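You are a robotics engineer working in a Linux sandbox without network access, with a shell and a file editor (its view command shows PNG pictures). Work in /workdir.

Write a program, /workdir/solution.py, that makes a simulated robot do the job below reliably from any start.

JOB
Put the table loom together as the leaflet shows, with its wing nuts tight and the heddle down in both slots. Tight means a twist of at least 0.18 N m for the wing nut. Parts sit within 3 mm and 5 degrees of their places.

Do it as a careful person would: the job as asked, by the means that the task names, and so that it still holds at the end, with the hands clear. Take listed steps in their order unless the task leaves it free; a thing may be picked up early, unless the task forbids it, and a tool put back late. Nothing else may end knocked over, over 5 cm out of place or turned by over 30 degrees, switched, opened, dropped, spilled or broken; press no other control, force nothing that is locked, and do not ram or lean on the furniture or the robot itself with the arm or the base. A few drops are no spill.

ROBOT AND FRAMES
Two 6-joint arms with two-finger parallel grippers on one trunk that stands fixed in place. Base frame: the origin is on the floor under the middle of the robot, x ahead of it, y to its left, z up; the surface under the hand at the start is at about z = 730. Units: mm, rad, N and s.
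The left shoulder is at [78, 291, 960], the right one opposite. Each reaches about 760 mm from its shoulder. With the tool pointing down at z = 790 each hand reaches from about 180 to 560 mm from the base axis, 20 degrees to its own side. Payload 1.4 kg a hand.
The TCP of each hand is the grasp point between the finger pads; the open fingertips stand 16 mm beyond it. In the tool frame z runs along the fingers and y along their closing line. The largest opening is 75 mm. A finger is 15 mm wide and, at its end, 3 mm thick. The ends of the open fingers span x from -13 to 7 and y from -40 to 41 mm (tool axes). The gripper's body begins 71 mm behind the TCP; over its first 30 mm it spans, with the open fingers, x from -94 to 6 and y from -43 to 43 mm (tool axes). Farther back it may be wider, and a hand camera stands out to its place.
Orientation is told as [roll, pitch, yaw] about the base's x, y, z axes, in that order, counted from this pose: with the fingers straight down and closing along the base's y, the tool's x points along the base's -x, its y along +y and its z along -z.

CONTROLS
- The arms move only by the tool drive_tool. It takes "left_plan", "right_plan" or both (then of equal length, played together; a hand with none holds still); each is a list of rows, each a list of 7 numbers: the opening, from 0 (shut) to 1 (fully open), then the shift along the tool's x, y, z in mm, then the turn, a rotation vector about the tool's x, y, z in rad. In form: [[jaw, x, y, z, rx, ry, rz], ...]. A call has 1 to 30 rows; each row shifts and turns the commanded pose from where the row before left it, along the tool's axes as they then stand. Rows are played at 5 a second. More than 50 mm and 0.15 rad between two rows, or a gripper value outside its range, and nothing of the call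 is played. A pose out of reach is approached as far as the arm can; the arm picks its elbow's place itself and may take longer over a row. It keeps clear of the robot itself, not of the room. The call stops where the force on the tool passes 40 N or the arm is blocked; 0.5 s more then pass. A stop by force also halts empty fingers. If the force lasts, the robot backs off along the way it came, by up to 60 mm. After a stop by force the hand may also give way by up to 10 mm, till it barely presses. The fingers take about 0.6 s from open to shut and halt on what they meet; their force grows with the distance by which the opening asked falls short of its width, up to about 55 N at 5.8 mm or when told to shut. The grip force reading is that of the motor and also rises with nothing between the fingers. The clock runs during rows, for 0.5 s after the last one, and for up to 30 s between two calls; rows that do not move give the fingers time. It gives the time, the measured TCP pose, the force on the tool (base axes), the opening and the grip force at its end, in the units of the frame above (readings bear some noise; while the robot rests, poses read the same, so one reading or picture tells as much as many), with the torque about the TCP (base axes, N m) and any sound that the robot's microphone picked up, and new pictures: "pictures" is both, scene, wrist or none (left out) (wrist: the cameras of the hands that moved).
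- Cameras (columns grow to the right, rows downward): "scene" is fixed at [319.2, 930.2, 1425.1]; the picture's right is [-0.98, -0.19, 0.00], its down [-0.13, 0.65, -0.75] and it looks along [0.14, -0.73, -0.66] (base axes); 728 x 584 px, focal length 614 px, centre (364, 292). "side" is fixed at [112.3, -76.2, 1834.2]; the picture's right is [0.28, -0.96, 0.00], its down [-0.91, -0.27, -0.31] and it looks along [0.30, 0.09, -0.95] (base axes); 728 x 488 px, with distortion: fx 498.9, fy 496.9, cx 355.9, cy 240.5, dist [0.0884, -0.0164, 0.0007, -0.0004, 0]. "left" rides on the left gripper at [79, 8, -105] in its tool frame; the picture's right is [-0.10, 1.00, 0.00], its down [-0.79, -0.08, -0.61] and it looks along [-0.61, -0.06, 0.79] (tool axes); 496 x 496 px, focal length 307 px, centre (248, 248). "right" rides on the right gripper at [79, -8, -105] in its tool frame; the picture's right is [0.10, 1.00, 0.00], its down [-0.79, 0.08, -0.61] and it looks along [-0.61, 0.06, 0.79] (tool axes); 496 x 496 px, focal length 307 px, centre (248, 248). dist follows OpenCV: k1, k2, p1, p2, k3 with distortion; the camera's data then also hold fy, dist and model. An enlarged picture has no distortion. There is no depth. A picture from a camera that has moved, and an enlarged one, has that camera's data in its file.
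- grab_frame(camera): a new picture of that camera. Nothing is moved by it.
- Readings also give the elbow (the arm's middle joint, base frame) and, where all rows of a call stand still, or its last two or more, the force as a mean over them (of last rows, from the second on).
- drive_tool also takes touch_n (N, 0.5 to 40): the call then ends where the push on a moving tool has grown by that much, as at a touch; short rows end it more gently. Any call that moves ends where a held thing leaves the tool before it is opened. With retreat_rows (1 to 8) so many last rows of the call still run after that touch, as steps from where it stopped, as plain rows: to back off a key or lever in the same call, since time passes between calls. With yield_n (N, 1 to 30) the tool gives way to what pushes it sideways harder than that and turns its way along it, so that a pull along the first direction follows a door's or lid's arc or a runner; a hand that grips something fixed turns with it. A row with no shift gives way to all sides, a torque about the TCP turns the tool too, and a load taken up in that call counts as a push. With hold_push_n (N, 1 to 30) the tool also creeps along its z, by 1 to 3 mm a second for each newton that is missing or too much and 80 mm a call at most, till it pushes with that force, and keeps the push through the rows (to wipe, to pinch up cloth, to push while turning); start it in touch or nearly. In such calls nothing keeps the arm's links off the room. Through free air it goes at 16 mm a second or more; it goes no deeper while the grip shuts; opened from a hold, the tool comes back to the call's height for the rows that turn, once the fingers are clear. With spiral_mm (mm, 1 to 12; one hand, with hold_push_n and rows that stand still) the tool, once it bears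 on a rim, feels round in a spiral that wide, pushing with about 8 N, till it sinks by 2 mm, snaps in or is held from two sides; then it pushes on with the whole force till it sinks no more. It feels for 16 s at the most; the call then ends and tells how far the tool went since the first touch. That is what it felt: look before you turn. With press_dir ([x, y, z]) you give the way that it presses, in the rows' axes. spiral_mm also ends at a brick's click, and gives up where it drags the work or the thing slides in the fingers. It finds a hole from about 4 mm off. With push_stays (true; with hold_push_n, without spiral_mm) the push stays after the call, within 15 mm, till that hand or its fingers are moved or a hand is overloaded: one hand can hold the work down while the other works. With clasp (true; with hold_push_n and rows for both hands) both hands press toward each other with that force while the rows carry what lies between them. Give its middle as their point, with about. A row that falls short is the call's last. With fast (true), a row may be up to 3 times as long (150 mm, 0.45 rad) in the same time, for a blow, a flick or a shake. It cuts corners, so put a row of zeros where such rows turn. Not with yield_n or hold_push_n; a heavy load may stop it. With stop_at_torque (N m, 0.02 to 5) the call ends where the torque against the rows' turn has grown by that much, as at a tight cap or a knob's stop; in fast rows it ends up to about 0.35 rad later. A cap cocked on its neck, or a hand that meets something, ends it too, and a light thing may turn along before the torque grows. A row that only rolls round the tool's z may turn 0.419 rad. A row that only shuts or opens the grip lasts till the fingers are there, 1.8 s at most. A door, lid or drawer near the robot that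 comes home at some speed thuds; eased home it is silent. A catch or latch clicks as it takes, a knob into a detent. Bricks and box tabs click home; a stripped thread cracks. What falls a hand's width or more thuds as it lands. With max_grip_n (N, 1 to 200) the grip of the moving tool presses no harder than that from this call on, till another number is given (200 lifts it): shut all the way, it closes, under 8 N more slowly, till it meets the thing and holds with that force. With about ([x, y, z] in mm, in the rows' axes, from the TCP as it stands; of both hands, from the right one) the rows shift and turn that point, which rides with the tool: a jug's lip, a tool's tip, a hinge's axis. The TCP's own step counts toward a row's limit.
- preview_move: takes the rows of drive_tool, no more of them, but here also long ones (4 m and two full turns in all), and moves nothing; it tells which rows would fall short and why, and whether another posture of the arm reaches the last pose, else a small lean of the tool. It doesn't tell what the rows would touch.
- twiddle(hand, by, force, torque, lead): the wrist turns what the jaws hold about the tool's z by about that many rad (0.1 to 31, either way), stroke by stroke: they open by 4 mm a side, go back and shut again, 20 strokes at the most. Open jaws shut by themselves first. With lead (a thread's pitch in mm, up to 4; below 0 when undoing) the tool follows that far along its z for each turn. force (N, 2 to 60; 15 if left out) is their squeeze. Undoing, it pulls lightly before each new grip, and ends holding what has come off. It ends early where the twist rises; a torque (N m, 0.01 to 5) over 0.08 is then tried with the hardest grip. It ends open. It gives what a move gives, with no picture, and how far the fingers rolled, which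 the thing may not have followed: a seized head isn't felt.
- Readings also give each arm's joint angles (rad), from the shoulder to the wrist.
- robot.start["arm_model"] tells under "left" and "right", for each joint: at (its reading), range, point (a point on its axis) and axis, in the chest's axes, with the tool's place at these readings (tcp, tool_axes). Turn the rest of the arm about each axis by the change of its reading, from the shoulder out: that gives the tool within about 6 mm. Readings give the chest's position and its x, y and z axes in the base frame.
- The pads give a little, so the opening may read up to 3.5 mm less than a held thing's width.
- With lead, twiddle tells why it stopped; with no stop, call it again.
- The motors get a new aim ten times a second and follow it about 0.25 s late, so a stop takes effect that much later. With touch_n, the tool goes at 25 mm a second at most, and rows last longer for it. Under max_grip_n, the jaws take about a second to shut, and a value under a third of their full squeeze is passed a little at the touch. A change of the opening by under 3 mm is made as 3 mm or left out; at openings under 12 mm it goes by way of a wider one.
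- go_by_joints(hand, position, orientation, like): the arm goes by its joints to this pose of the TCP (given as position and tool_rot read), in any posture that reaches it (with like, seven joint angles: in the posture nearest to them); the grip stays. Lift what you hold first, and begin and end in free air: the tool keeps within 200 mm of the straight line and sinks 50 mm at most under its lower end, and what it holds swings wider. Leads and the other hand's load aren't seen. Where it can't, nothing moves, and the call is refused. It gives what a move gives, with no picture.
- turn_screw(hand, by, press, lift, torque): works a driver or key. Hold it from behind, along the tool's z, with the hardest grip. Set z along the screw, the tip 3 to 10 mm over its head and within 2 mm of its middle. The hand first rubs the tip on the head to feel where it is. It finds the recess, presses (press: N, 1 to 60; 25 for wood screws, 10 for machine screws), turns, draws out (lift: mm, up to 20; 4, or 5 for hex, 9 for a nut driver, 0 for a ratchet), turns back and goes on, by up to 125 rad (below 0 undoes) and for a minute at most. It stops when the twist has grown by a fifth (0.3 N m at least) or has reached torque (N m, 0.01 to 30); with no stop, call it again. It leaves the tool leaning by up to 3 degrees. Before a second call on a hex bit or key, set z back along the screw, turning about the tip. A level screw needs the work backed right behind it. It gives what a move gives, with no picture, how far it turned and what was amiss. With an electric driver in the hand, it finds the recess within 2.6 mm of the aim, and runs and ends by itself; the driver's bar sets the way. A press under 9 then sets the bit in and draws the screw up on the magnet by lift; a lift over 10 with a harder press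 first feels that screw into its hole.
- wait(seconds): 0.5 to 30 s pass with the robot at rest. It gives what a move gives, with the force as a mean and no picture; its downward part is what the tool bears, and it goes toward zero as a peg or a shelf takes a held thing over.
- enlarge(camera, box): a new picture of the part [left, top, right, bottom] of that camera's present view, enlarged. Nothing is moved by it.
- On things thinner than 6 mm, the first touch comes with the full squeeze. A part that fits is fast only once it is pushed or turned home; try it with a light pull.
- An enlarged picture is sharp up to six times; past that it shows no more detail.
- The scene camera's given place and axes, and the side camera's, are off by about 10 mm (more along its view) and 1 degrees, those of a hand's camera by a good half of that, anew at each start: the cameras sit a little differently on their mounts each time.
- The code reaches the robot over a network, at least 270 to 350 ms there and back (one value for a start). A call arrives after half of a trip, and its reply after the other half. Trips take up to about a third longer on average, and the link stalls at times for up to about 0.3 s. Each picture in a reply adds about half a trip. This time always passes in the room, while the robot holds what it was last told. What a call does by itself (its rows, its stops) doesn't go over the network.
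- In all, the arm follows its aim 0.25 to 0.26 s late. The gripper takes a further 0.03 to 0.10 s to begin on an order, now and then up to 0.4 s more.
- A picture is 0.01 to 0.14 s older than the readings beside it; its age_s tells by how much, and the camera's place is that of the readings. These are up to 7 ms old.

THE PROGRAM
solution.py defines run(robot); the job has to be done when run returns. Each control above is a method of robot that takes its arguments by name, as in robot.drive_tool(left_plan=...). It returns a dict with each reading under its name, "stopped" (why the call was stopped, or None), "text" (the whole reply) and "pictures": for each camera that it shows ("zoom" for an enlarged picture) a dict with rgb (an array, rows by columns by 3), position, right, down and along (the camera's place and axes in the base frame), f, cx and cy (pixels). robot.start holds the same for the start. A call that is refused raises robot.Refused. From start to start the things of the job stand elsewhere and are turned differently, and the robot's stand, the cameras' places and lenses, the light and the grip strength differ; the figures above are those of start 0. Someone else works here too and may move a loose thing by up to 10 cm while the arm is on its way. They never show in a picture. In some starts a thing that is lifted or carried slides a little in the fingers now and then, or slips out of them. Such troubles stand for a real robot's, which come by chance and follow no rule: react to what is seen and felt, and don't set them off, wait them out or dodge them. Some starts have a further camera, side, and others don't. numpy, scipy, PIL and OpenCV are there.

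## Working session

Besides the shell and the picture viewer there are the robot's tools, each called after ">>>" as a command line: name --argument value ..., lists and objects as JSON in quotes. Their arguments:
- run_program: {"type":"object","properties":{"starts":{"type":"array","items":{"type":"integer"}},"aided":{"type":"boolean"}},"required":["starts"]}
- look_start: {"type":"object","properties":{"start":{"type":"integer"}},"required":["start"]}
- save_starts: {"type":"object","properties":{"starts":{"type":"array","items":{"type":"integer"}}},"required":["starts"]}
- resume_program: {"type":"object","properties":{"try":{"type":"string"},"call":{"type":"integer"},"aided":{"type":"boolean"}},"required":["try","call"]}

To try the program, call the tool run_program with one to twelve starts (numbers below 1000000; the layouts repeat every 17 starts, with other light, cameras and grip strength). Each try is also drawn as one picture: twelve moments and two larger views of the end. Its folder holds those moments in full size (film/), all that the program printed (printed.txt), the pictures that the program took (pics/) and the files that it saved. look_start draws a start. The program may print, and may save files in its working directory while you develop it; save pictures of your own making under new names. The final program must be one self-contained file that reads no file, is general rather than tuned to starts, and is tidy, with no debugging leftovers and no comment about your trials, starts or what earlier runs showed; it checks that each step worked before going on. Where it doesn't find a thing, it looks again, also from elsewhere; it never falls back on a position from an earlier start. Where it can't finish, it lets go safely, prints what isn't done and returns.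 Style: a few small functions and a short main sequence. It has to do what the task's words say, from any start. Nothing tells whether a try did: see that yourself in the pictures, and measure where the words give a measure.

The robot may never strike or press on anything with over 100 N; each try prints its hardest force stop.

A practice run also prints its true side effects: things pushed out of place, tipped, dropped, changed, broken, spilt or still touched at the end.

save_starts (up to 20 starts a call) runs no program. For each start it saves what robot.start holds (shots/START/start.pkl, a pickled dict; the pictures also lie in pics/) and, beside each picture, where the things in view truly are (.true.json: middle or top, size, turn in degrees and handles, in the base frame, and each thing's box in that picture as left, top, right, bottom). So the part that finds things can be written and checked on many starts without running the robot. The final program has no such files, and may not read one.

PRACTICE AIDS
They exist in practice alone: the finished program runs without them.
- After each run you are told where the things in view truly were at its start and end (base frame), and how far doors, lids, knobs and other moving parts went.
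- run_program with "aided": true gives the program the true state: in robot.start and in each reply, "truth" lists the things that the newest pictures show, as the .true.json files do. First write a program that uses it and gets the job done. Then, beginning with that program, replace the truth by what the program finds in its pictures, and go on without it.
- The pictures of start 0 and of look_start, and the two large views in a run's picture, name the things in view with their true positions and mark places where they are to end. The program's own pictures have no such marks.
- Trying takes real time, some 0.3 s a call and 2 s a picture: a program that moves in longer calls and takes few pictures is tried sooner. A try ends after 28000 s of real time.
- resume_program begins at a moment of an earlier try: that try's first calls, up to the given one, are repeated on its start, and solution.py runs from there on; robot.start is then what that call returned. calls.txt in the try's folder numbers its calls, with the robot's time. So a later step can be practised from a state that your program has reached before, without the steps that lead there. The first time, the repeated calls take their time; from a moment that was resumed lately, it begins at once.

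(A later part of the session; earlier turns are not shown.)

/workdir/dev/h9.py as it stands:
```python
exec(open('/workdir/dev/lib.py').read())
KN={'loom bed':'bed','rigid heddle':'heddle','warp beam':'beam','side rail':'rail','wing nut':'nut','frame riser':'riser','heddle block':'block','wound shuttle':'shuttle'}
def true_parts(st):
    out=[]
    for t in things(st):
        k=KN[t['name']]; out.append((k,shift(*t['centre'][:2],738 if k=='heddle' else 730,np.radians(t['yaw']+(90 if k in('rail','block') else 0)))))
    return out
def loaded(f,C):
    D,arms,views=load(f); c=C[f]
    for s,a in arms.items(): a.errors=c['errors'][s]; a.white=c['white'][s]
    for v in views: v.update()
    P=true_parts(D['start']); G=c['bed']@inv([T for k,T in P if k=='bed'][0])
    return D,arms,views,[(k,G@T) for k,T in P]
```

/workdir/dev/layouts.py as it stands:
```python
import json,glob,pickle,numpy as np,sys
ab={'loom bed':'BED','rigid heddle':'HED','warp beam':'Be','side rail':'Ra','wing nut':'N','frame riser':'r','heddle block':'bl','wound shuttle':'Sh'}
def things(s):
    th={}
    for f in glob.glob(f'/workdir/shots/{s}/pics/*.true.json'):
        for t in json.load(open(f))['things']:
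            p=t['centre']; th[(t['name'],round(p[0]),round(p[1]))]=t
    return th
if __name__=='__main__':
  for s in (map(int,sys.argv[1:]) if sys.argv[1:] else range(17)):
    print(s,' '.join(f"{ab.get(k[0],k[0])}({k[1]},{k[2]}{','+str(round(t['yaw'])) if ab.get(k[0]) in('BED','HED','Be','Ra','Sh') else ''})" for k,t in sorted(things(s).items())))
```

```bash
cd /workdir; cat src/h_bench.py src/i_plan.py
```

```text
# ---------------------------------------------------------------- the bench

COUNTS = {"beam": 2, "rail": 2, "shuttle": 1, "block": 2, "riser": 4, "nut": 4, "heddle": 1}
SURVEY = [(215, 400, 1000, 0), (370, 400, 1020, 0.1), (430, 370, 1060, 0.45),
          (430, 130, 1060, 0.45), (360, 130, 1010, 0.1), (215, 130, 1000, 0)]
BED_VIEWS = [(330, 0, 0), (290, 1.3, 0), (300, 0, 0.5), (360, -0.6, 0.2), (290, -1.3, 0)]
CRUISE = TABLE + 118


def raised(T, z):
    return shift(z=z) @ T


def flat(T, z=TABLE):
    return shift(*T[:2, 3], z, yaw_of(T))


def nearest(kind, T, old):
    """Of the poses that look the same as T, the one nearest to the old one."""
    change = yaw_of(old) - yaw_of(T)
    return T @ shift(yaw=change if kind == "riser" else change - wrap(change, PI))


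def reachable(arm, X):
    """X, moved level as far as is needed to bring it into reach and clear of the robot."""
    inward = (arm.chain.foot - X[:3, 3])[:2]
    for _ in range(50):
        if arm.joints(X)[2] < arm.chain.straight() + 0.2:
            X = shift(*(4 * inward / norm(inward))) @ X
        elif arm.leeway(X) < 6:
            X = shift(4) @ X
        else:
            break
    return X


def view_pose(arm, target, distance, roll=0.0, lean=0.0):
    """A tool pose from which the camera has the target in the clear part of its picture."""
    out = target - arm.chain.foot
    for more in np.arange(0, 1.0, 0.1):
        R = rot((0, 0, np.arctan2(out[1], out[0]))) @ rot((0, -lean - more, 0)) @ rot((0, 0, roll)) @ DOWN
        X = frame(target - R @ (arm.lens[:3, 3] + distance * np.array([-0.34, 0, 0.94])), R)
        if arm.slack(X) > 0.08:
            return X


def look(arm, T=None, half=None):
    """A view from where the arm is; with T, an enlarged one that reaches half mm around T."""
    if T is None:
        return View(arm, arm.snap())
    x, y, z = apply(inv(arm.pose() @ arm.mount()), T[:3, 3])
    size = np.clip(arm.optics["f"] * half / z, 42, 248)
    u = np.clip(np.array([x, y]) / z * arm.optics["f"] + 248, size, 496 - size)
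    return View(arm, arm.snap(np.r_[u - size, u + size]))


class Part:
    """A thing on the table: its kind, its pose, and its seat on the bed once it is there."""

    def __init__(self, kind, pose):
        self.kind, self.shape, self.pose = kind, SHAPES[kind], pose
        self.seat, self.tight, self.moves = None, False, 0


class Bench:
    """The arms and all that is known about the things in front of them."""

    def __init__(self, robot):
        self.arms = [Arm(robot, "left"), Arm(robot, "right")]
        self.parts, self.bed = [], Part("bed", np.eye(4))
        self.loom, self.bare = self.bed.shape, None
        self.busy, self.carried = None, None  # the arm over the table; the plan and grip of what it holds

    def loose(self, *kinds):
        return [p for p in self.parts if p.seat is None and p.kind in (kinds or COUNTS)]

    def seated(self, *kinds):
        return [p for p in self.parts if p.seat is not None and p.kind in (kinds or COUNTS)]

    def things(self, *but):
        """Shape, pose and a margin of doubt for the bed, the parts and the heddle's stand."""
        stands = [(SHAPES["stand"], flat(p.pose), 1.0) for p in self.loose("heddle") if p not in but]
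        return stands + [(p.shape, p.pose, 1.0) for p in (self.bed, *self.parts) if p not in but]

    def set_bed(self, T):
        self.bed.pose = flat(T)
        for part in self.seated():
            part.pose = self.bed.pose @ part.seat

    def fix(self, part, seat):
        """Notes that a part is in its seat. The firm ones serve as landmarks from then on."""
        part.seat, part.pose = seat, self.bed.pose @ seat
        firm = [(p.shape, p.seat) for p in self.seated("riser", "rail", "beam", "block")]
        self.loom = joined([(self.bed.shape, np.eye(4)), *firm])

    def park(self, arm):
        side = np.sign(arm.chain.foot[1])
        self.travel(arm, tool_pose((200, 430 * side, 1000), 0.6 * side))
        self.busy = None

    def travel(self, arm, X):
        """Goes to X over everything on the table."""
        if self.busy not in (None, arm):
            self.park(self.busy)
        self.busy = arm
        load = [apply(self.carried[1], self.carried[0].part.shape.skin)] if self.carried else []
        points = np.vstack([*hand_shape(75, True).solids, *load])

        def high(T):
            return reachable(arm, raised(T, max(0, CRUISE - apply(T, points)[:, 2].min())))

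        start = arm.pose(arm.goal)
        a, b = arm.joints(high(start)), arm.joints(high(X))
        across = [arm.joints(high(arm.pose(q))) for q in np.linspace(a, b, int(np.abs(b - a).max() / 0.085) + 2)]
        path = arm.straight(start, high(start), 25) + across[1:] + arm.straight(high(X), X, 25)
        if not arm.follow(path):
            raise Trouble("the arm was stopped on its way")
        arm.trim()

    def views(self, arm, poses):
        found = []
        for X in poses:
            if X is not None:
                self.travel(arm, reachable(arm, X))
                found.append(look(arm))
        return found

    def survey(self, arm, attempt):
        """Views of an arm's half of the table; each attempt takes them from somewhat elsewhere."""
        side, away = np.sign(arm.chain.foot[1]), 40 * np.sin(attempt * np.array([2.0, 1.2]))
        arm.jaw = 1.0
        return self.views(arm, [tool_pose((x + away[0], y * side + 50 + away[1], z), 0, tilt) for x, y, z, tilt in SURVEY])

    def circle_bed(self, arm, ways):
        return self.views(arm, [view_pose(arm, self.bed.pose[:3, 3] + (0, 0, 18), *way) for way in ways])

    def spot_bed(self, views):
        """Finds the bed by its colours, turned as nearly as before as its outline allows."""
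        T = candidates("bed top", views, GRID, 1)[0][0]
        T = fit(views, SHAPES["bed top"], T, (20, 20, 1, 0.004, 0.004, 0.2), None, (), (30, 24, 20), LOOKS["bed top"][0])[0]
        self.set_bed(nearest("bed", T, self.bed.pose))

    def calibrate(self, views):
        """Calibrates the arms and their cameras on the bare bed, and so finds its exact pose."""
        hands = []
        for arm in self.arms:
            own = [v for v in views if v.arm is arm]
            arm.white = white_of(own)
            hands += [s for _, s in sorted(map(hand_sight, own), key=lambda r: -r[0])[:2]]
        self.spot_bed(views)
        views = views + [view for arm in self.arms[::-1] for view in self.circle_bed(arm, BED_VIEWS)]
        for _ in range(2):
            sights = bed_sights(views, self.bed.pose)
            if len(sights) < 6:
                raise Trouble("the bed is not found")
            bed = adjust(self.arms, self.bed.pose, sights, hands)
            for view in views:
                view.update()
            self.set_bed(facing(views, bed))
        note("bed", self.bed.pose[:2, 3], 57.3 * yaw_of(self.bed.pose), len(sights))  #dbg

    def locate(self, views, hiding=()):
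        """The bed's pose as these views show it, with their small errors of height and tilt."""
        others = [*((p.shape, p.pose, 1.5) for p in self.seated("shuttle", "nut", "heddle")), *hiding]
        pivot, spread, fits = frame(views[0].tool[:3, 3]), (3, 3, 0.5, 0.002, 0.002, 0.01), []
        for reaches in (8, 6, 4, 3, 2), (18, 14, 10, 8, 6, 4, 3, 2):
            T = flat(fit(views, self.loom, self.bed.pose, spread, pivot, others, reaches)[0])
            fits.append(fit(views, self.loom, T, spread, pivot, others))
        T, quality, _ = max(fits, key=lambda r: r[1])
        note("   bed", quality, untwist(inv(self.bed.pose) @ T) * DEG)  #dbg
        if quality < 0.2:
            raise Trouble("the bed is not where it was")
        self.set_bed(T)
        return T

    def explore(self, attempt):
        """Looks the table over for the bed, the loose parts and bare places."""
        for arm in self.arms:
            self.park(arm)
        views = [view for arm in self.arms for view in self.survey(arm, attempt)]
        if self.bare is None:
            self.calibrate(views)
        else:
            self.spot_bed(views)
            self.locate(best_views(views, "bed", self.bed.pose, 2))
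        self.parts = self.seated()
        for kind, count in COUNTS.items():
            self.parts += [Part(kind, T) for T in find(kind, views, count - len(self.seated(kind)), self.things())]
        table = cv2.GaussianBlur(overhead(views, "table", GRID, TABLE), (0, 0), 1) > 0.4
        self.bare = np.maximum(table, silhouette(self.things(), GRID, 18))
        cv2.imwrite(f"bare{attempt}.png", self.bare * 255 - 100 * silhouette(self.things(), GRID, 0))  #dbg


# ---------------------------------------------------------------- choosing grasps

SEATS = {  # the leaflet's steps: places on the bed, and the height above them at which a part engages
    "shuttle": ([shift(0, -39, 18)], 15),
    "riser": ([shift(*at, 18) for at in BOLTS], 61),
    "rail": ([shift(105 * a, 0, 32, PI / 2) for a in SIDES], 47),
    "beam": ([shift(0, 85 * a, 52) for a in SIDES], 27),
    "nut": ([shift(*at, 74) for at in BOLTS], 5),
    "block": ([shift(105 * a, 0, 52, PI / 2) for a in SIDES], 12),
    "heddle": ([shift(0, 0, 25)], 14),
}
GRIPS = {  # height of the pinch, and its offsets toward the camera, the best first
    "shuttle": (7, (20, 0, -20)), "riser": (6, (0,)), "rail": (8, (25, 40, 10, -15)), "beam": (7, (36, 50, 15, -20, -50)),
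    "nut": (5.5, (0,)), "block": (18, (0,)), "heddle": (60, (48, 65, 20)),
}
TILTS = (0, 0.15, 0.3, 0.45, 0.6, -0.2, -0.4)
STEEP = (0.75, 0.88)
LEANS = (0.15, -0.15, 0.3, -0.3, 0.45, -0.45, 0.6, -0.6)
PINCH = shift(1, 0, -10)


def turns(count):
    return [shift(yaw=2 * PI * i / count) for i in range(count)]


class Grasp:
    """Where the tool is in a part's frame, how wide and deep it takes the part, and how awkward that is."""

    def __init__(self, kind, offset, tilt, yaw, lean):
        skin = SHAPES[kind].skin[SHAPES[kind].skin[:, 2] > GRIPS[kind][0] - 4.5]
        G = shift(-offset, 0, GRIPS[kind][0], yaw) @ frame(R=rot((lean, 0, 0))) @ tool_pose((0, 0, 0), 0, tilt) @ PINCH
        self.width = np.ptp(apply(inv(G), skin)[:, 1])
        self.opening = min(75, self.width + 20)
        lowest = min(apply(G, tip)[:, 2].min() for tip in hand_shape(round(self.opening)).solids[:2])
        self.pose, self.depth = raised(G, max(0, 1.2 - lowest)), skin[:, 2].max() - max(1.2, lowest)
        self.cost = 0.15 * GRIPS[kind][1].index(offset) + 1.5 * abs(tilt) + 6 * abs(lean) + abs(np.sin(2 * yaw)) + 0.2 * abs(yaw)
        self.settled = Grasp(kind, offset, tilt, yaw, 0) if lean else self  # leaning pads may turn the part flat against them


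@cache
def grasps(kind, rough):
    """The grasps of a kind. Rough ones only serve to move a part about on the table."""
    small, rough = SHAPES[kind].radius < 60, rough or kind == "heddle"
    yaws = [0, PI / 2] if kind == "block" else [0]
    if rough and kind in ("nut", "block"):
        yaws += [step * PI / 8 for step in (1, -1, 2, -2, 3, -3)]
    ways = product(GRIPS[kind][1], TILTS + STEEP * rough, yaws, (0, *LEANS[:4 if small else None] * rough))
    return [Grasp(kind, *way) for way in ways]


def ease(arm, X, rise):
    """The arm's slack at X and that far above it; ample slack counts no more than enough."""
    slack = arm.slack(X)
    return slack if slack < 0 else min(slack, arm.slack(raised(X, rise)), (arm.leeway(X) - 4) / 100, 0.3)


def room(X, gap, things):
    """The least distance between the hand at X and the table or a thing."""
    hand = hand_shape(round(gap), True)
    return min(apply(X, hand.skin)[:, 2].min() - TABLE + 1, *(clearance(hand, X, *t[:2]) for t in things))


class Plan:
    """An arm, a grasp, and the poses in which a part is taken up and put down."""

    def __init__(self, arm, part, grasp, source, target, cost):
        self.arm, self.part, self.grasp, self.source, self.target, self.cost = arm, part, grasp, source, target, cost

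    def to(self, target, cost):
        return Plan(self.arm, self.part, self.grasp, self.source, target, self.cost + cost)

    def ease(self, pose, rise):
        return min(ease(self.arm, pose @ grasp.pose, rise) for grasp in {self.grasp, self.grasp.settled})

    def has_room(self, bench, pose, more=()):
        things = [*bench.things(self.part), (self.part.shape, pose), *more]
        return room(raised(pose, 2) @ self.grasp.pose, self.grasp.opening, things) > 3.5


def takes(bench, part, pose, rough=False):
    """The ways in which an arm reaches the part at that pose, without a target yet; the best first."""
    found = []
    for arm, grasp, turn in product(bench.arms, grasps(part.kind, rough), turns(16 if part.kind == "riser" else 2)):
        slack = ease(arm, pose @ turn @ grasp.pose, 10) if distance(arm, pose) < 800 else 0
        if slack > 0.02:
            found.append(Plan(arm, part, grasp, pose @ turn, None, grasp.cost - 2 * slack))
    return sorted(found, key=lambda p: p.cost)


def direct_plan(bench, part, pose, seat):
    """The best way to bring a part from that pose to a seat in one go, or None."""
    targets = [bench.bed.pose @ seat @ turn for turn in turns(16 if part.kind in ("riser", "nut") else 2)]
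    found, tried = [], set()
    for take in takes(bench, part, pose):
        if found and take.cost > found[0].cost + 1:
            break
        if (take.arm, take.grasp) not in tried and take.has_room(bench, take.source):
            tried.add((take.arm, take.grasp))
            slacks = [take.ease(T, SEATS[part.kind][1] + 14) for T in targets]
            plans = [take.to(T, 0.05 * abs(take.arm.joints(T @ take.grasp.pose)[5]) - 3 * slack)
                     for T, slack in zip(targets, slacks) if slack > 0.05]
            found += islice((p for p in sorted(plans, key=lambda p: p.cost) if p.has_room(bench, p.target)), 1)
            found.sort(key=lambda p: p.cost)
    return found[0] if found else None


def free_spots(bench, part, avoid=()):
    """Poses in which the part would lie on bare table, clear of everything else."""
    taken, spots = np.maximum(1 - bench.bare, silhouette([*bench.things(part), *avoid], GRID, 8)), []
    for yaw in np.arange(8) * PI / 8:
        blocked = cv2.filter2D(taken, -1, footprint(part.shape, yaw, 18))[::8, ::8]
        spots += [shift(x, y, TABLE, yaw + half) for x, y, _ in GRID[::8, ::8][blocked < 2] for half in (0, PI)]
    return spots


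def distance(arm, T):
    return norm((T[:3, 3] - arm.chain.foot)[:2])


def drop_spots(bench, take, spots, user):
    """The spots at which a taken part can be put down, those handiest for the next user first."""
    spots = sorted(spots, key=lambda T: abs(distance(user, T) - 370) + 0.5 * abs(distance(take.arm, T) - 400))
    return (T for T in spots if distance(take.arm, T) < 700 and take.ease(T, 25) > 0.12 and take.has_room(bench, T))


def service(arm, kind, place):
    """The arm's slack when it puts a part in at that place with the best of the plainer grasps."""
    return max(ease(arm, place @ turn @ grasp.pose, SEATS[kind][1] + 14) - grasp.cost / 20
               for grasp, turn in product(grasps(kind, False), turns(2)) if grasp.cost < 1.2)


def relay_plan(bench, part, seat, avoid=()):
    """The best way to move a part to a free spot from which its seat is easier to reach, or None."""
    place = bench.bed.pose @ seat
    user = max(bench.arms, key=lambda arm: service(arm, part.kind, place) - distance(arm, place) / 1e4)
    spots, found = free_spots(bench, part, avoid) if part.kind != "heddle" else [], []
    for take in islice((t for t in takes(bench, part, part.pose, True) if t.has_room(bench, t.source)), 4):
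        for T in islice(drop_spots(bench, take, spots, user), 0, 30, 3):
            onward = direct_plan(bench, part, T, seat)
            found.append(take.to(T, (onward.cost if onward else distance(user, T) / 100) - take.ease(T, 25)))
    return min(found, key=lambda p: p.cost, default=None)
```

```bash
cd /workdir; cat src/j_work.py src/k_nuts.py
```

```text
# ---------------------------------------------------------------- picking and placing

def inspect(bench, arm, part):
    """Measures a lying part from where the arm is."""
    others, view = bench.things(part), look(arm)
    ray = view.pose[:3, 3] - part.pose[:3, 3]
    spread = (6, 6, 0.1 if ray[2] > 0.6 * norm(ray) else 3, 0.001, 0.001, 0.25)
    starts = part.pose, match(part.kind, [view], part.pose, others)[0]
    T, quality, _ = max((fit([view], part.shape, X, spread, None, others, (8, 6, 4, 3, 2, 2)) for X in starts), key=lambda r: r[1])
    sharp = 0  #dbg
    if part.shape.radius < 60:
        view = look(arm, T, part.shape.radius + 15)
        T, sharp, _ = fit([view], part.shape, T, spread, None, others, (10, 8, 6, 4, 3, 2, 2, 1.5))
        quality = max(quality, sharp)
    note("inspect", part.kind, (T - part.pose)[:3, 3], 57.3 * wrap(yaw_of(T) - yaw_of(part.pose), PI), quality, sharp)  #dbg
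    show(view, [(part.shape, T)], others)  #dbg
    if quality < 0.3:
        raise Trouble(f"the {part.kind} is not where it was")
    part.pose = nearest(part.kind, flat(T, T[2, 3]), part.pose)


def stroke(arm, X, depth):
    """Rises, comes straight down on X and goes on by depth. Alike strokes meet alike friction."""
    here, top = arm.pose(arm.goal), reachable(arm, raised(X, 14))
    a, b = (reachable(arm, raised(T, max(top[2, 3], here[2, 3]) - T[2, 3])) for T in (here, top))
    path = arm.straight(here, a, 6) + arm.straight(a, b, 12) + arm.straight(b, top, 9) + [arm.joints(top)]
    if not arm.follow(path + arm.straight(top, X, 4) + arm.straight(X, raised(X, -depth), 3)):
        raise Trouble("the hand was stopped on its way down")


def pick(bench, plan):
    """Takes the part and lifts it."""
    arm, part, grasp, aim = plan.arm, plan.part, plan.grasp, np.zeros(3)
    GRASP[0] = plan.grasp.settled.pose; note("PLAN", part.kind, arm.side, part.pose[:2, 3].round(), plan.target[:3, 3].round(), plan.grasp.cost, plan.cost, "call", arm.robot.n, "t", time.time() % 10000)  #dbg
    part.pose, part.moves, arm.jaw = plan.source, part.moves + 1, 1.0
    if part.moves > 5:
        raise Trouble(f"the {part.kind} gets no nearer to its place")
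    bench.travel(arm, reachable(arm, raised(part.pose @ grasp.pose, grasp.depth + 45)))
    inspect(bench, arm, part)
    arm.jaw = grasp.opening / 75
    for _ in range(4):
        stroke(arm, frame(aim) @ raised(part.pose @ grasp.pose, grasp.depth), grasp.depth)
        inspect(bench, arm, part)
        miss = (part.pose @ grasp.pose - arm.pose())[:3, 3]
        note("at grasp", miss, arm.miss())  #dbg
        if norm(miss[:2]) < 1.5 + part.shape.radius / 50 and abs(miss[2]) < 2:
            break
        aim = np.clip(aim + 0.8 * (arm.miss() - aim), -5, 5)
    if norm(miss) > 6:
        raise Trouble(f"the hand does not get at the {part.kind}")
    offset = shift(*(miss @ arm.pose()[:3, :3] * (1, 0, 1)))
    arm.grip(0, 200 if grasp.settled is grasp else 10)
    note("gripped", arm.gap, grasp.width)  #dbg
    bench.carried = plan, offset @ inv(grasp.pose)
    arm.move(reachable(arm, raised(part.pose @ grasp.pose, 35)), step=6)
    arm.grip(0)
    note("lifted", arm.gap)  #dbg
    settle(bench)


def settle(bench):
    """Tells by the finger gap whether the carried part is still there, and whether it has turned flat against the pads."""
    plan, held = bench.carried
    if plan.arm.gap < 3:
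        raise Trouble(f"the {plan.part.kind} is not in the hand")
    if plan.arm.gap < plan.grasp.settled.width + 0.3:
        held = held @ plan.grasp.pose @ inv(plan.grasp.settled.pose)
        plan.grasp, bench.carried = plan.grasp.settled, (plan, held)


def see_held(bench):
    """Measures the carried part in the hand. Gives the views and its pose in the tool frame."""
    settle(bench)
    (plan, held), arm = bench.carried, bench.busy
    part = plan.part
    views = [look(arm)]
    if part.shape.radius < 60:
        views.append(look(arm, arm.pose() @ held, part.shape.radius + 25))
    tool, spread = views[0].tool, (2, 0.7, 2, 0.015, 0.04, 0.2 if part.kind == "nut" else 0.015)
    T = tool @ held
    for reaches in (8, 6, 4, 3, 2), (4, 3, 2, 1.5), (3, 2, 1.5, 1.2):
        T, quality, _ = fit(views, part.shape, T, spread, tool @ inv(PINCH), reaches=reaches)
    note("   held", quality, untwist(inv(tool) @ T @ GRASP[0]) * DEG, arm.gap)  #dbg
    bench.carried = plan, inv(tool) @ T
    return views, inv(tool) @ T


def measure(bench):
    """The carried part's pose in the hand and the bed's pose, both as the hand camera sees them now."""
    views, held = see_held(bench)
    shape, T = bench.carried[0].part.shape, views[0].tool @ held
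    bed = bench.locate(views, [(shape, T, 2.0)])
    for v in views: show(v, [(shape, T), (bench.loom, bed)], [(shape, T, 0.0)])  #dbg
    return held, bed


def heights(part, T):
    """The heights of the part's two ends when it is at T."""
    return apply(T, np.outer(SIDES, (max(0, part.shape.skin[:, 0].max() - 17), 0, 0)))[:, 2]


def engage(bench, arm, part, seat):
    """Lowers the carried part until its holes have taken the bolts or pins.

    The first stroke is set off to the side, so that the part rests on their tips: that height
    tells the camera's error of depth. Gives the grip, the bed's pose and that error.
    """
    gate, top, small = raised(seat, SEATS[part.kind][1]), -9.0, part.shape.radius < 60
    bench.travel(arm, reachable(arm, raised(bench.bed.pose @ gate @ inv(bench.carried[1]) @ shift(35 * small), 60)))
    held, bed = measure(bench)
    aim = bed @ gate @ shift(0, 5.5)
    for attempt in range(14):
        stroke(arm, aim @ inv(held), 14 if attempt else 11)
        used, (held, bed) = held, measure(bench)
        tool = inv(bed @ gate) @ arm.pose()
        height, off = heights(part, tool @ held).max(), untwist(tool @ used)
        note("stroke", part.kind, attempt, off * DEG, heights(part, tool @ held), "F", arm.reply[arm.side + "_force"])  #dbg
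        centred = part.kind != "heddle" or abs((tool @ held)[0, 3]) < 1.2 + attempt / 10
        if height < top - min(5.0, 0.6 * SEATS[part.kind][1]) and centred:
            return held, bed, top
        top, ray = max(top, height), off[:3] - (tool @ arm.mount())[:3, 3]
        bias = ray[:2] / min(ray[2], -0.7 * norm(ray)) * top * small
        x, y, turn = 0.7 * max(0, attempt - 1) ** 0.5 * np.cos(attempt * np.array([2.4, 2.4, 1.0]) - (0, PI / 2, 0))
        aim = aim @ shift(*((x * centred, y) + bias - off[:2]), 0, turn / 250 - off[5])
    raise Trouble(f"the {part.kind} does not go on")


def press_home(arm, part, held, place):
    """Slides an engaged part down to its place; where it sticks, eases it and rocks it a little."""
    for attempt in range(6):
        here = inv(place) @ arm.pose() @ held
        note("home", attempt, untwist(here) * DEG, "F", arm.reply[arm.side + "_force"], arm.reply["stopped"])  #dbg
        if heights(part, here).max() < 2.5:
            return
        rock = twist(np.r_[0, 0, 0, np.cos(2.4 * attempt), np.sin(2.4 * attempt) / 2, 0] * 0.012 * attempt)
        over = place @ shift(*here[:2, 3] / 2, here[2, 3] + 4 * (attempt > 0), yaw_of(here) / 2) @ rock
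        if attempt:
            arm.move(over @ inv(held), step=3)
        arm.move(raised(over, place[2, 3] - over[2, 3] - 6) @ inv(held), step=4, touch_n=14)
    raise Trouble(f"the {part.kind} sticks")


def let_go(bench, arm, opening):
    arm.move(raised(arm.pose(), -1), step=3)
    arm.grip(opening)
    bench.carried = None
    arm.move(reachable(arm, raised(arm.pose(), 45)), step=8)


def misfit(bench, views, part, seat):
    """The pose of a part relative to its seat, as the views show it; None if it is not seen there."""
    bed, best = bench.locate(views, [(part.shape, bench.bed.pose @ seat, 2.0)]), (None, 0.25)
    for z in np.arange(0, SEATS[part.kind][1] + 5, 8):
        T, quality, _ = fit(views, part.shape, raised(bed @ seat, z), (2, 2, 2, 0.02, 0.02, 0.03), None,
                            bench.things(part), (6, 4, 3, 2, 1.5, 1.2))
        best = max(best, (inv(bed @ seat) @ T, quality - 0.1 * (z > 0)), key=lambda r: r[1])
    note("misfit", part.kind, best[1], None if best[0] is None else untwist(best[0]) * DEG)  #dbg
    show(views[0], [(part.shape, bed @ seat @ (np.eye(4) if best[0] is None else best[0]))], bench.things(part))  #dbg
    return best[0]


def fit_in(bench, plan):
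    """Carries out a plan whose target is a seat, and looks whether the part sits there."""
    arm, part, seat = plan.arm, plan.part, inv(bench.bed.pose) @ plan.target
    pick(bench, plan)
    held, bed, error = engage(bench, arm, part, seat)
    if part.kind != "nut":
        press_home(arm, part, held, raised(bed @ seat, error))
    let_go(bench, arm, plan.grasp.opening)
    if part.kind != "nut":
        arm.grip(75)
        off = misfit(bench, [look(arm)], part, seat)
    bench.fix(part, seat)
    note("TRUE", arm.robot.near(part.pose))  #dbg


def put_down(bench, target):
    """Sets the carried part on the table."""
    arm, plan = bench.busy, bench.carried[0]
    bench.travel(arm, reachable(arm, raised(target @ inv(bench.carried[1]), 25)))
    views, held = see_held(bench)
    show(views[-1], [(plan.part.shape, arm.pose() @ held)])  #dbg
    target = target @ shift(yaw=yaw_of(inv(target) @ arm.pose() @ held))
    stroke(arm, raised(target @ inv(held), 3), 10)
    note("down", untwist(inv(target) @ arm.pose() @ held) * DEG, "F", arm.reply[arm.side + "_force"])  #dbg
    plan.part.pose = flat(arm.pose() @ held)
    let_go(bench, arm, plan.grasp.opening)
    inspect(bench, arm, plan.part)
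    note("TRUE", arm.robot.near(plan.part.pose))  #dbg


def relay(bench, part, seat, avoid=()):
    """Moves a part to a better place on the table."""
    plan = relay_plan(bench, part, seat, avoid)
    if plan is None:
        rake(bench, part)
    else:
        pick(bench, plan)
        put_down(bench, plan.target)


# ---------------------------------------------------------------- tightening

FORK, WIDE, HALF_TURN = 19.0, 48.0, PI + 0.15
FORK_SLANTS = [(0, 0), (0.12, 0), (0.24, 0), (0, -0.1), (0.2, 0.1), (0, -0.2), (0.2, 0.2), (0.1, -0.28)]  # tilt and lean
TIGHT = 0.52  # as the wrist reads it; its friction makes up a part of that


class Fork:
    """A way to swing a hand half a turn about a bolt, with a fingertip on each side of the nut's hub."""

    def __init__(self, arm, bolt, tilt, lean):
        out = bolt - arm.chain.foot
        heading = np.arctan2(out[1], out[0])
        self.arm, self.bolt, self.tilt = arm, bolt, tilt
        self.lean = rot(lean * np.array([np.sin(heading), -np.cos(heading), 0] if lean > 0 else [0, -1, 0]))
        self.first, self.last = heading + HALF_TURN / 2, heading - HALF_TURN / 2
        self.slack = min(ease(arm, self.pose(h), 0) for h in np.linspace(self.first, self.last, 9))

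    def pose(self, heading, gap=FORK):
        rise = 12 + np.sqrt(1 - self.lean[2, 2] ** 2) * (gap - FORK) / 2
        return frame(self.bolt + (0, 0, rise), self.lean) @ tool_pose((0, 0, 0), heading, self.tilt) @ PINCH

    def swing(self, end, gap, **options):
        """Sets the fingers to a gap and turns them to a heading. True if not stopped."""
        arm, middle = self.arm, (self.first + self.last) / 2
        start = middle + wrap(yaw_of(frame(R=self.lean.T) @ arm.pose(arm.goal) @ frame(R=DOWN)) - middle)
        headings = [start] * (arm.jaw != gap / 75) + list(np.linspace(start, end, int(abs(end - start) / 0.22) + 2))
        arm.jaw = gap / 75
        return arm.follow([arm.joints(self.pose(h, gap)) for h in headings], swing=0.27, fast=True, **options)


def best_fork(arms, bolt):
    """The most upright fork with ample slack, or else the one with the most."""
    forks = []
    for (tilt, lean), arm in product(FORK_SLANTS, sorted(arms, key=lambda arm: distance(arm, frame(bolt)))):
        forks.append(Fork(arm, bolt, tilt, lean))
        if forks[-1].slack > 0.14:
            break
    return max(forks, key=lambda fork: fork.slack)


def see_nut(bench, arm, nut):
    """Looks at a nut on its bolt. Gives the bolt's place, the nut's heading and its height above the beam."""
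    views = [look(arm)]
    bed, at = bench.locate(views), shift(*nut.seat[:2, 3], 68)
    starts = [bed @ nut.seat @ turn for turn in turns(16)[:8]]
    T, quality, _ = max((fit(views, nut.shape, X, (0.3, 0.3, 2, 0.001, 0.001, 0.3), reaches=(4, 3, 2, 1.5)) for X in starts),
                        key=lambda r: r[1])
    show(views[0], [(nut.shape, T), (bench.loom, bed)], [(nut.shape, T, 0.0)])  #dbg
    height = (inv(bed @ at) @ T)[2, 3]
    note("nut", quality, height, 57.3 * yaw_of(T))  #dbg
    if quality < 0.2:
        nut.seat = None
        raise Trouble("the nut is not on its bolt")
    nut.seat = at @ shift(z=np.clip(height, 0, 6), yaw=yaw_of(T) - yaw_of(bed))
    return (bed @ at)[:3, 3], yaw_of(T), height


def tighten(bench, nut):
    """Runs a nut down with the fingers as a fork around its wings, until the wrist feels it tight."""
    fork = best_fork(bench.arms, apply(bench.bed.pose, (*nut.seat[:2, 3], 68)))
    arm, snug, torque = fork.arm, False, 0.0
    note("TIGHTEN", arm.side, fork.tilt, np.arccos(fork.lean[2, 2]), fork.slack, "call", arm.robot.n)  #dbg
    arm.jaw = WIDE / 75
    bench.travel(arm, reachable(arm, raised(fork.pose(fork.first, WIDE), 35)))
    fork.bolt = see_nut(bench, arm, nut)[0]
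    stroke(arm, raised(fork.pose(fork.first, WIDE), 17), 17)
    for _ in range(24):
        arm.trim()
        fork.bolt, wings, height = see_nut(bench, arm, nut)
        if torque > TIGHT:
            break
        lag = wrap(wings - fork.first, PI)
        start = fork.first if abs(lag) < 0.7 else fork.first - (-0.4 - lag) % PI
        if start != fork.first:
            fork.swing(start, WIDE)
        if snug or height < 0.5:
            for heading in np.arange(start, fork.last - 0.1, -0.16):
                fork.swing(heading, FORK)
                torque = arm.reply[arm.side + "_wrist_torque"][2]
                if torque > 0.15: note("  step", 57.3 * (fork.first - heading), torque, arm.gap, arm.reply[arm.side + "_gripper_force"])  #dbg
                if torque > TIGHT:
                    break
            snug = torque > 0.2
        else:
            snug = not fork.swing(fork.last, FORK, stop_at_torque=0.2)
        note(" turn", 57.3 * lag, arm.miss(), "T", arm.reply[arm.side + "_wrist_torque"][2], arm.gap, "t", time.time() % 10000, "call", arm.robot.n)  #dbg
        fork.swing(fork.first, WIDE)
    arm.move(reachable(arm, raised(arm.pose(), 40)), step=10)
    nut.tight = torque > TIGHT and height < 2
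    if not nut.tight:
        raise Trouble("a nut does not run down tight")
```

```bash
cd /workdir; cat src/l_far.py src/m_main.py dev/save.py dev/p2.py; ls start0 start0/pics; ls runs/030_start6
```

```text
# ---------------------------------------------------------------- what lies too far

def rake(bench, part):
    """Draws a part that no grasp reaches nearer, with the shut fingertips pressed on its top."""
    arm = min(bench.arms, key=lambda a: distance(a, part.pose))
    out = (part.pose[:3, 3] - arm.chain.foot) * (1, 1, 0) / distance(arm, part.pose)
    top = {"nut": 10}.get(part.kind, part.shape.skin[:, 2].max())
    holds = (tool_pose(back * out + (0, 0, top), np.arctan2(out[1], out[0]), tilt) @ shift(z=-13, yaw=roll)
             for back, tilt, roll in product((3, -2, -7), np.arange(0.8, 1.3, 0.05), (1.95, -1.95)))
    hold = next((H for H in holds if ease(arm, frame(part.pose[:3, 3]) @ H, 5) > 0
                 and room(frame(part.pose[:3, 3]) @ H, 0, bench.things(part)) > 2.5), None)
    part.moves += 1
    if hold is None or part.moves > 5:
        raise Trouble(f"the {part.kind} is out of reach")
    note("RAKE", part.kind, arm.side, distance(arm, part.pose), hold[:3, 2], "call", arm.robot.n)  #dbg
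    arm.jaw = 0.0
    for rise in 45, 20:
        bench.travel(arm, reachable(arm, raised(frame(part.pose[:3, 3]) @ hold, rise))) if rise > 30 else \
            stroke(arm, reachable(arm, raised(frame(part.pose[:3, 3]) @ hold, rise)), 1)
        inspect(bench, arm, part)
    X = frame(part.pose[:3, 3]) @ hold
    stroke(arm, X, 8)
    note("on top", (X - arm.pose())[:3, 3], "F", arm.reply[arm.side + "_force"]); show(look(arm), [(part.shape, part.pose)])  #dbg
    for k in range(1, 5):
        arm.move(frame(-15 * k * out) @ raised(X, -8), step=3)
        note("drawn", (X - arm.pose())[:3, 3], "F", arm.reply[arm.side + "_force"]); show(look(arm), [(part.shape, frame((arm.pose() - X)[:3, 3] * (1, 1, 0)) @ part.pose)])  #dbg
    part.pose = frame((arm.pose() - X)[:3, 3] * (1, 1, 0)) @ part.pose
    arm.move(raised(arm.pose(), 35), step=6)
    inspect(bench, arm, part)


def within_reach(bench, bed, slack):
    """Whether, with the bed at that pose, the long parts can be put in and the nuts turned."""
    places = [(kind, bed @ seat) for kind in ("beam", "rail", "shuttle") for seat in SEATS[kind][0]]
    return (all(any(service(arm, *place) > slack for arm in bench.arms) for place in places)
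            and all(best_fork(bench.arms, apply(bed, (*at, 68))).slack > slack for at in BOLTS))


def tow(bench, at, way):
    """Hooks a finger behind a bolt and tows the bed that way."""
    def hook(heading, tilt):
        return tool_pose(apply(bench.bed.pose, (*at, 42)), np.arctan2(way[1], way[0]) + heading, tilt) @ shift(5)

    def worth(arm, *how):
        return min(ease(arm, frame(t * way) @ hook(*how), 0) for t in (0, 1.5)) + min(0, room(hook(*how), 12, things) - 8)

    things = bench.things(bench.bed)
    arm, *how = max(product(bench.arms, (PI / 2, -PI / 2), (0, 0.2, -0.2)), key=lambda w: worth(*w))
    note("TOW", at, way, arm.side, how, worth(arm, *how), "call", arm.robot.n)  #dbg
    arm.jaw = 40 / 75
    bench.travel(arm, reachable(arm, raised(hook(*how), 70)))
    bench.locate([look(arm)])
    stroke(arm, raised(hook(*how), 20), 20)
    arm.grip(12)
    goal, aim = frame(way) @ hook(*how), np.zeros(3)
    for _ in range(4):
        arm.move(frame(aim) @ goal, step=5)
        note("towed", (goal - arm.pose())[:3, 3], "F", arm.reply[arm.side + "_force"])  #dbg
        aim = np.clip(aim + 0.8 * (goal - arm.pose())[:3, 3], -40, 40)
    let_go(bench, arm, 40)
    bench.set_bed(frame(way / 2) @ bench.bed.pose)
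    arm.jaw = 1.0
    views = bench.circle_bed(arm, [(400, 0, 0)])
    bench.set_bed(fit(views, SHAPES["bed top"], bench.bed.pose, (20, 20, 1, 0.004, 0.004, 0.2), None, (), (30, 30, 24, 18, 12, 8), "pale")[0])
    bench.locate(views)
    note("bed now", bench.bed.pose[:2, 3], 57.3 * yaw_of(bench.bed.pose)); show(views[0], [(bench.loom, bench.bed.pose)])  #dbg


def bring_bed(bench):
    """If need be, tows the bed until a hand can swing about each of its bolts."""
    def sweep(goal):
        return [(bench.bed.shape, between(start, goal, t) @ shift(yaw=yaw)) for t, yaw in ((0.5, 0.1), (0.5, -0.1), (1, 0))]

    def in_way(goal):
        return [p for p in bench.loose() if any(clearance(*s, p.shape, p.pose) < 12 for s in sweep(goal))]

    start = bench.bed.pose
    if bench.seated() or within_reach(bench, start, 0.07):
        return
    shifts = sorted(product(range(-120, 50, 10), range(-100, 101, 20)), key=norm)
    goals = list(islice((T for T in (shift(*s) @ start for s in shifts) if within_reach(bench, T, 0.13)), 8))
    if not goals:
        raise Trouble("the bed's bolts are out of reach")
    goal = min(goals, key=lambda T: norm((T - start)[:2, 3]) + sum(p.shape.radius for p in in_way(T)))
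    note("bed goal", goal[:2, 3], [p.kind for p in in_way(goal)])  #dbg
    for part in in_way(goal):
        relay(bench, part, SEATS[part.kind][0][0], sweep(goal))
    for _ in range(8):
        ways = [apply(goal, (*at, 0)) - apply(bench.bed.pose, (*at, 0)) for at in BOLTS]
        at, way = max(zip(BOLTS, ways), key=lambda w: norm(w[1]) + w[1] @ bench.bed.pose[:3, :2] @ w[0] / 135)
        tow(bench, at, way * min(1, 40 / norm(way)))
        if within_reach(bench, bench.bed.pose, 0.08):
            return
    raise Trouble("the bed does not come near enough")


def clear_around(bench):
    """Moves away the nuts and blocks that the finished frame would wall in."""
    walls = [(SHAPES[kind], bench.bed.pose @ seat) for kind in ("rail", "beam", "nut") for seat in SEATS[kind][0]]
    for part in bench.loose("nut", "block"):
        if not bench.seated() and norm((part.pose - bench.bed.pose)[:2, 3]) < 250:
            if not any(take.has_room(bench, take.source, walls) for take in takes(bench, part, part.pose)):
                relay(bench, part, SEATS[part.kind][0][0], [(bench.bed.shape, shift(-40) @ bench.bed.pose)])


# ---------------------------------------------------------------- the job

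def open_seats(bench, kind):
    return [s for s in SEATS[kind][0] if all(norm((s - p.seat)[:2, 3]) > 5 for p in bench.seated(kind))]


def install(bench, kind):
    """Brings one more part of a kind to its seat, or else nearer to it."""
    parts, seats = bench.loose(kind), open_seats(bench, kind)
    if not parts:
        raise Trouble(f"a {kind} is not found")
    plans = [[direct_plan(bench, part, part.pose, seat) for seat in seats] for part in parts]
    costs = np.array([[plan.cost if plan else 5 + norm((part.pose - bench.bed.pose @ seat)[:2, 3]) / 500
                       for seat, plan in zip(seats, row)] for part, row in zip(parts, plans)])
    i, j = min(zip(*linear_sum_assignment(costs)), key=lambda ij: costs[ij])
    if plans[i][j]:
        fit_in(bench, plans[i][j])
    else:
        relay(bench, parts[i], seats[j])
    save(bench, f"bench{bench.arms[0].robot.n}.pkl")  #dbg


def assemble(bench):
    """Takes the leaflet's steps that are still open, in their order."""
    bring_bed(bench)
    clear_around(bench)
    for kind in SEATS:
        while True:
            for nut in bench.seated("nut"):
                if not nut.tight:
                    tighten(bench, nut)
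                    save(bench, f"bench{bench.arms[0].robot.n}.pkl")  #dbg
            if not open_seats(bench, kind):
                break
            install(bench, kind)


def release(bench):
    """Frees the hand after a mishap: what it still holds is set down on bare table."""
    arm = bench.busy
    if bench.carried and arm.gap > 3:
        plan = bench.carried[0]
        spot = next(drop_spots(bench, plan, free_spots(bench, plan.part), arm), plan.source)
        try:
            put_down(bench, spot)
        except Trouble as trouble:
            print(trouble)
    if arm:
        let_go(bench, arm, arm.gap + 15)


def run(robot):
    robot = Logged(robot)  #dbg
    bench = Bench(robot)
    for attempt in range(4):
        try:
            bench.explore(attempt)
            save(bench, f"bench{bench.arms[0].robot.n}.pkl")  #dbg
            assemble(bench)
            break
        except Trouble as trouble:
            note("TROUBLE", trouble, "call", robot.n, robot.all())  #dbg
            print(f"Looking again: {trouble}.")
            release(bench)
    for arm in bench.arms:
        bench.park(arm)
def save(bench,name='bench.pkl'):
    def flatten(o): return {k:v for k,v in o.__dict__.items() if k not in('shape','chain','robot','reply','optics')}
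    d=dict(arms=[dict(flatten(a),optics=dict(f=a.optics['f'])) for a in bench.arms],chains=[a.chain.__dict__ for a in bench.arms],parts=[flatten(p) for p in bench.parts],bed=flatten(bench.bed),busy=None if bench.busy is None else bench.arms.index(bench.busy),bare=None if bench.bare is None else np.packbits(bench.bare>0))
    pickle.dump(d,open(name,'wb'))
def restore(robot,path):
    d=pickle.load(open(path,'rb')); b=Bench.__new__(Bench); b.arms=[]
    for fa,fc in zip(d['arms'],d['chains']):
        a=Arm.__new__(Arm); a.__dict__.update(fa); a.chain=Chain.__new__(Chain); a.chain.__dict__.update(fc); a.robot=robot; b.arms.append(a)
    def part(f):
        p=Part(f['kind'],f['pose']); p.__dict__.update(f); return p
    b.parts=[part(f) for f in d['parts']]; b.bed=part(d['bed']); b.busy=None if d['busy'] is None else b.arms[d['busy']]
    b.loom=b.bed.shape; b.carried=None
    b.bare=np.float32(np.unpackbits(d['bare'])[:GRID[...,0].size].reshape(GRID.shape[:2])) if d.get('bare') is not None else None
    for p in b.seated()[:1]: b.fix(p,p.seat)
    return b
class Logged:
    def __init__(s,r,n=0): s.r=r; s.start=r.start; s.Refused=r.Refused; s.n=n
    truth=()
    def short(s,t): return f"{t['name'].split()[-1]}{[round(v) for v in t['centre']]} {t['yaw']:.0f}/{t.get('tilt')}"
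    def near(s,T): return [s.short(t) for t in s.truth if norm(np.array(t['centre'][:2])-T[:2,3])<20]
    def all(s): return '; '.join(s.short(t) for t in s.truth)
    def __getattr__(s,name):
        f=getattr(s.r,name)
        def g(**k):
            out=f(**k); s.n+=1
            if out.get('truth') and name=='grab_frame': t=out['truth']; s.truth=t['things'] if isinstance(t,dict) else t
            if name not in('grab_frame','enlarge'):
                extra=[l for l in out['text'].split('\n') if not l.startswith(('left_','right_','clock','chest','stopped'))]
                if extra: note('TEXT',s.n,extra)
                open('replies.txt','a').write(f"#{s.n} {name} {[(a,len(b) if a.endswith('plan') else b) for a,b in k.items()]}\n{out['text']}\n")
            return out
        return g
exec(open('/workdir/dev/h9.py').read()); exec(open('/workdir/dev/save.py').read())
import faulthandler; faulthandler.dump_traceback_later(int(os.environ.get("TL",400)),exit=True)
import layouts
os.chdir('/workdir/tmp')
def save(*a): pass
def desc(p):
    X=p.source@p.grasp.pose; return f"{p.arm.side[0].upper()}{np.arccos(-X[2,2]):.2f}".replace('0.00','').replace('0.','.')+(f'l{np.arcsin(abs(X[2,1])):.2f}' if p.grasp.settled is not p.grasp else '')
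def pick(bench,plan):
    plan.part.moves+=1; bench.carried=plan,None
    if plan.part.moves>5: raise Trouble('loop')
def fit_in(bench,plan):
    OUT.append(plan.part.kind[:2]+desc(plan)); bench.fix(plan.part,inv(bench.bed.pose)@plan.target)
def put_down(bench,T):
    p=bench.carried[0]; OUT.append(f"[{p.part.kind[:2]}{desc(p)}>{T[0,3]:.0f},{T[1,3]:.0f}]"); p.part.pose=T
def tighten(bench,nut):
    s=best_fork(bench.arms,apply(bench.bed.pose,(*nut.seat[:2,3],68))).slack; OUT.append(f"~{s:.2f}"); nut.tight=True
def rake(bench,part):
    arm=min(bench.arms,key=lambda a:distance(a,part.pose)); d=distance(arm,part.pose); OUT.append(f"[RAKE {part.kind} {part.pose[:2,3].round()} {d:.0f}]")
    part.moves+=1
    if part.moves>2: raise Trouble('rake')
    part.pose=frame((arm.chain.foot-part.pose[:3,3])*(1,1,0)/d*60)@part.pose
def tow(bench,at,way):
    OUT.append(f"[TOW {way[0]:.0f},{way[1]:.0f}]")
    for _ in range(10):
        r=(bench.bed.pose[:3,:2]@at)[:2]; p=np.array([-r[1],r[0]]); F=np.linalg.solve(np.eye(2)+np.outer(p,p)/140**2,way[:2]/10)
        bench.set_bed(shift(*F)@bench.bed.pose@shift(yaw=p@F/140**2))
    OUT.append(f"{bench.bed.pose[:2,3].round()} {57.3*yaw_of(bench.bed.pose):.0f}")
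for n in map(int,sys.argv[1:]):
    t0=time.time(); OUT=[]
    if os.path.exists(f'b{n}.pkl'): b=restore(type("R",(),{"n":0}),f'b{n}.pkl')
    else:
        b=restore(type("R",(),{"n":0}),'b1.pkl'); P=true_parts({'truth':list(layouts.things(n).values())})
        for a in b.arms: a.errors[:]=0
        b.parts=[Part(k,T) for k,T in P if k!='bed']; b.parts.append(Part('nut',shift(330,-480,730))); b.bed.pose=[T for k,T in P if k=='bed'][0]
        b.bare=np.float32((GRID[...,0]>b.bed.pose[0,3]-190)&(GRID[...,1]<520))
    if n==0: b.parts.append(Part('nut',shift(755,-104,730,2.37)))
    try: assemble(b)
    except Trouble as t: OUT.append('TROUBLE '+str(t))
    print(n,' '.join(OUT),round(time.time()-t0),'s',flush=True)
start0:
pics

start0/pics:
000_left.json
000_left.png
000_right.json
000_right.png
000_scene.json
000_scene.png
000_side.json
000_side.png
bare0.png
bare2.png
bare3.png
bench113.pkl
bench142.pkl
bench194.pkl
bench230.pkl
bench302.pkl
bench368.pkl
bench397.pkl
bench51.pkl
bench86.pkl
calls.txt
film
film.png
notes.txt
pics
printed.txt
replies.txt
show_001.jpg
show_002.jpg
show_003.jpg
show_004.jpg
show_005.jpg
show_006.jpg
show_007.jpg
show_008.jpg
show_009.jpg
show_010.jpg
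show_011.jpg
show_012.jpg
show_013.jpg
show_014.jpg
show_015.jpg
show_016.jpg
show_017.jpg
show_018.jpg
show_019.jpg
show_020.jpg
show_021.jpg
show_022.jpg
show_023.jpg
show_024.jpg
show_025.jpg
show_026.jpg
show_027.jpg
show_028.jpg
show_029.jpg
show_030.jpg
show_031.jpg
show_032.jpg
show_033.jpg
show_034.jpg
show_035.jpg
show_036.jpg
show_037.jpg
show_038.jpg
show_039.jpg
show_040.jpg
show_041.jpg
show_042.jpg
show_043.jpg
show_044.jpg
show_045.jpg
show_046.jpg
show_047.jpg
show_048.jpg
show_049.jpg
show_050.jpg
show_051.jpg
show_052.jpg
show_053.jpg
show_054.jpg
show_055.jpg
show_056.jpg
show_057.jpg
show_058.jpg
show_059.jpg
show_060.jpg
show_061.jpg
show_062.jpg
show_063.jpg
show_064.jpg
show_065.jpg
show_066.jpg
show_067.jpg
show_068.jpg
show_069.jpg
show_070.jpg
show_071.jpg
show_072.jpg
show_073.jpg
show_074.jpg
show_075.jpg
show_076.jpg
show_077.jpg
show_078.jpg
show_079.jpg
show_080.jpg
show_081.jpg
show_082.jpg
show_083.jpg
show_084.jpg
show_085.jpg
show_086.jpg
show_087.jpg
show_088.jpg
show_089.jpg
show_090.jpg
show_091.jpg
show_092.jpg
show_093.jpg
show_094.jpg
show_095.jpg
show_096.jpg
show_097.jpg
solution.py
```

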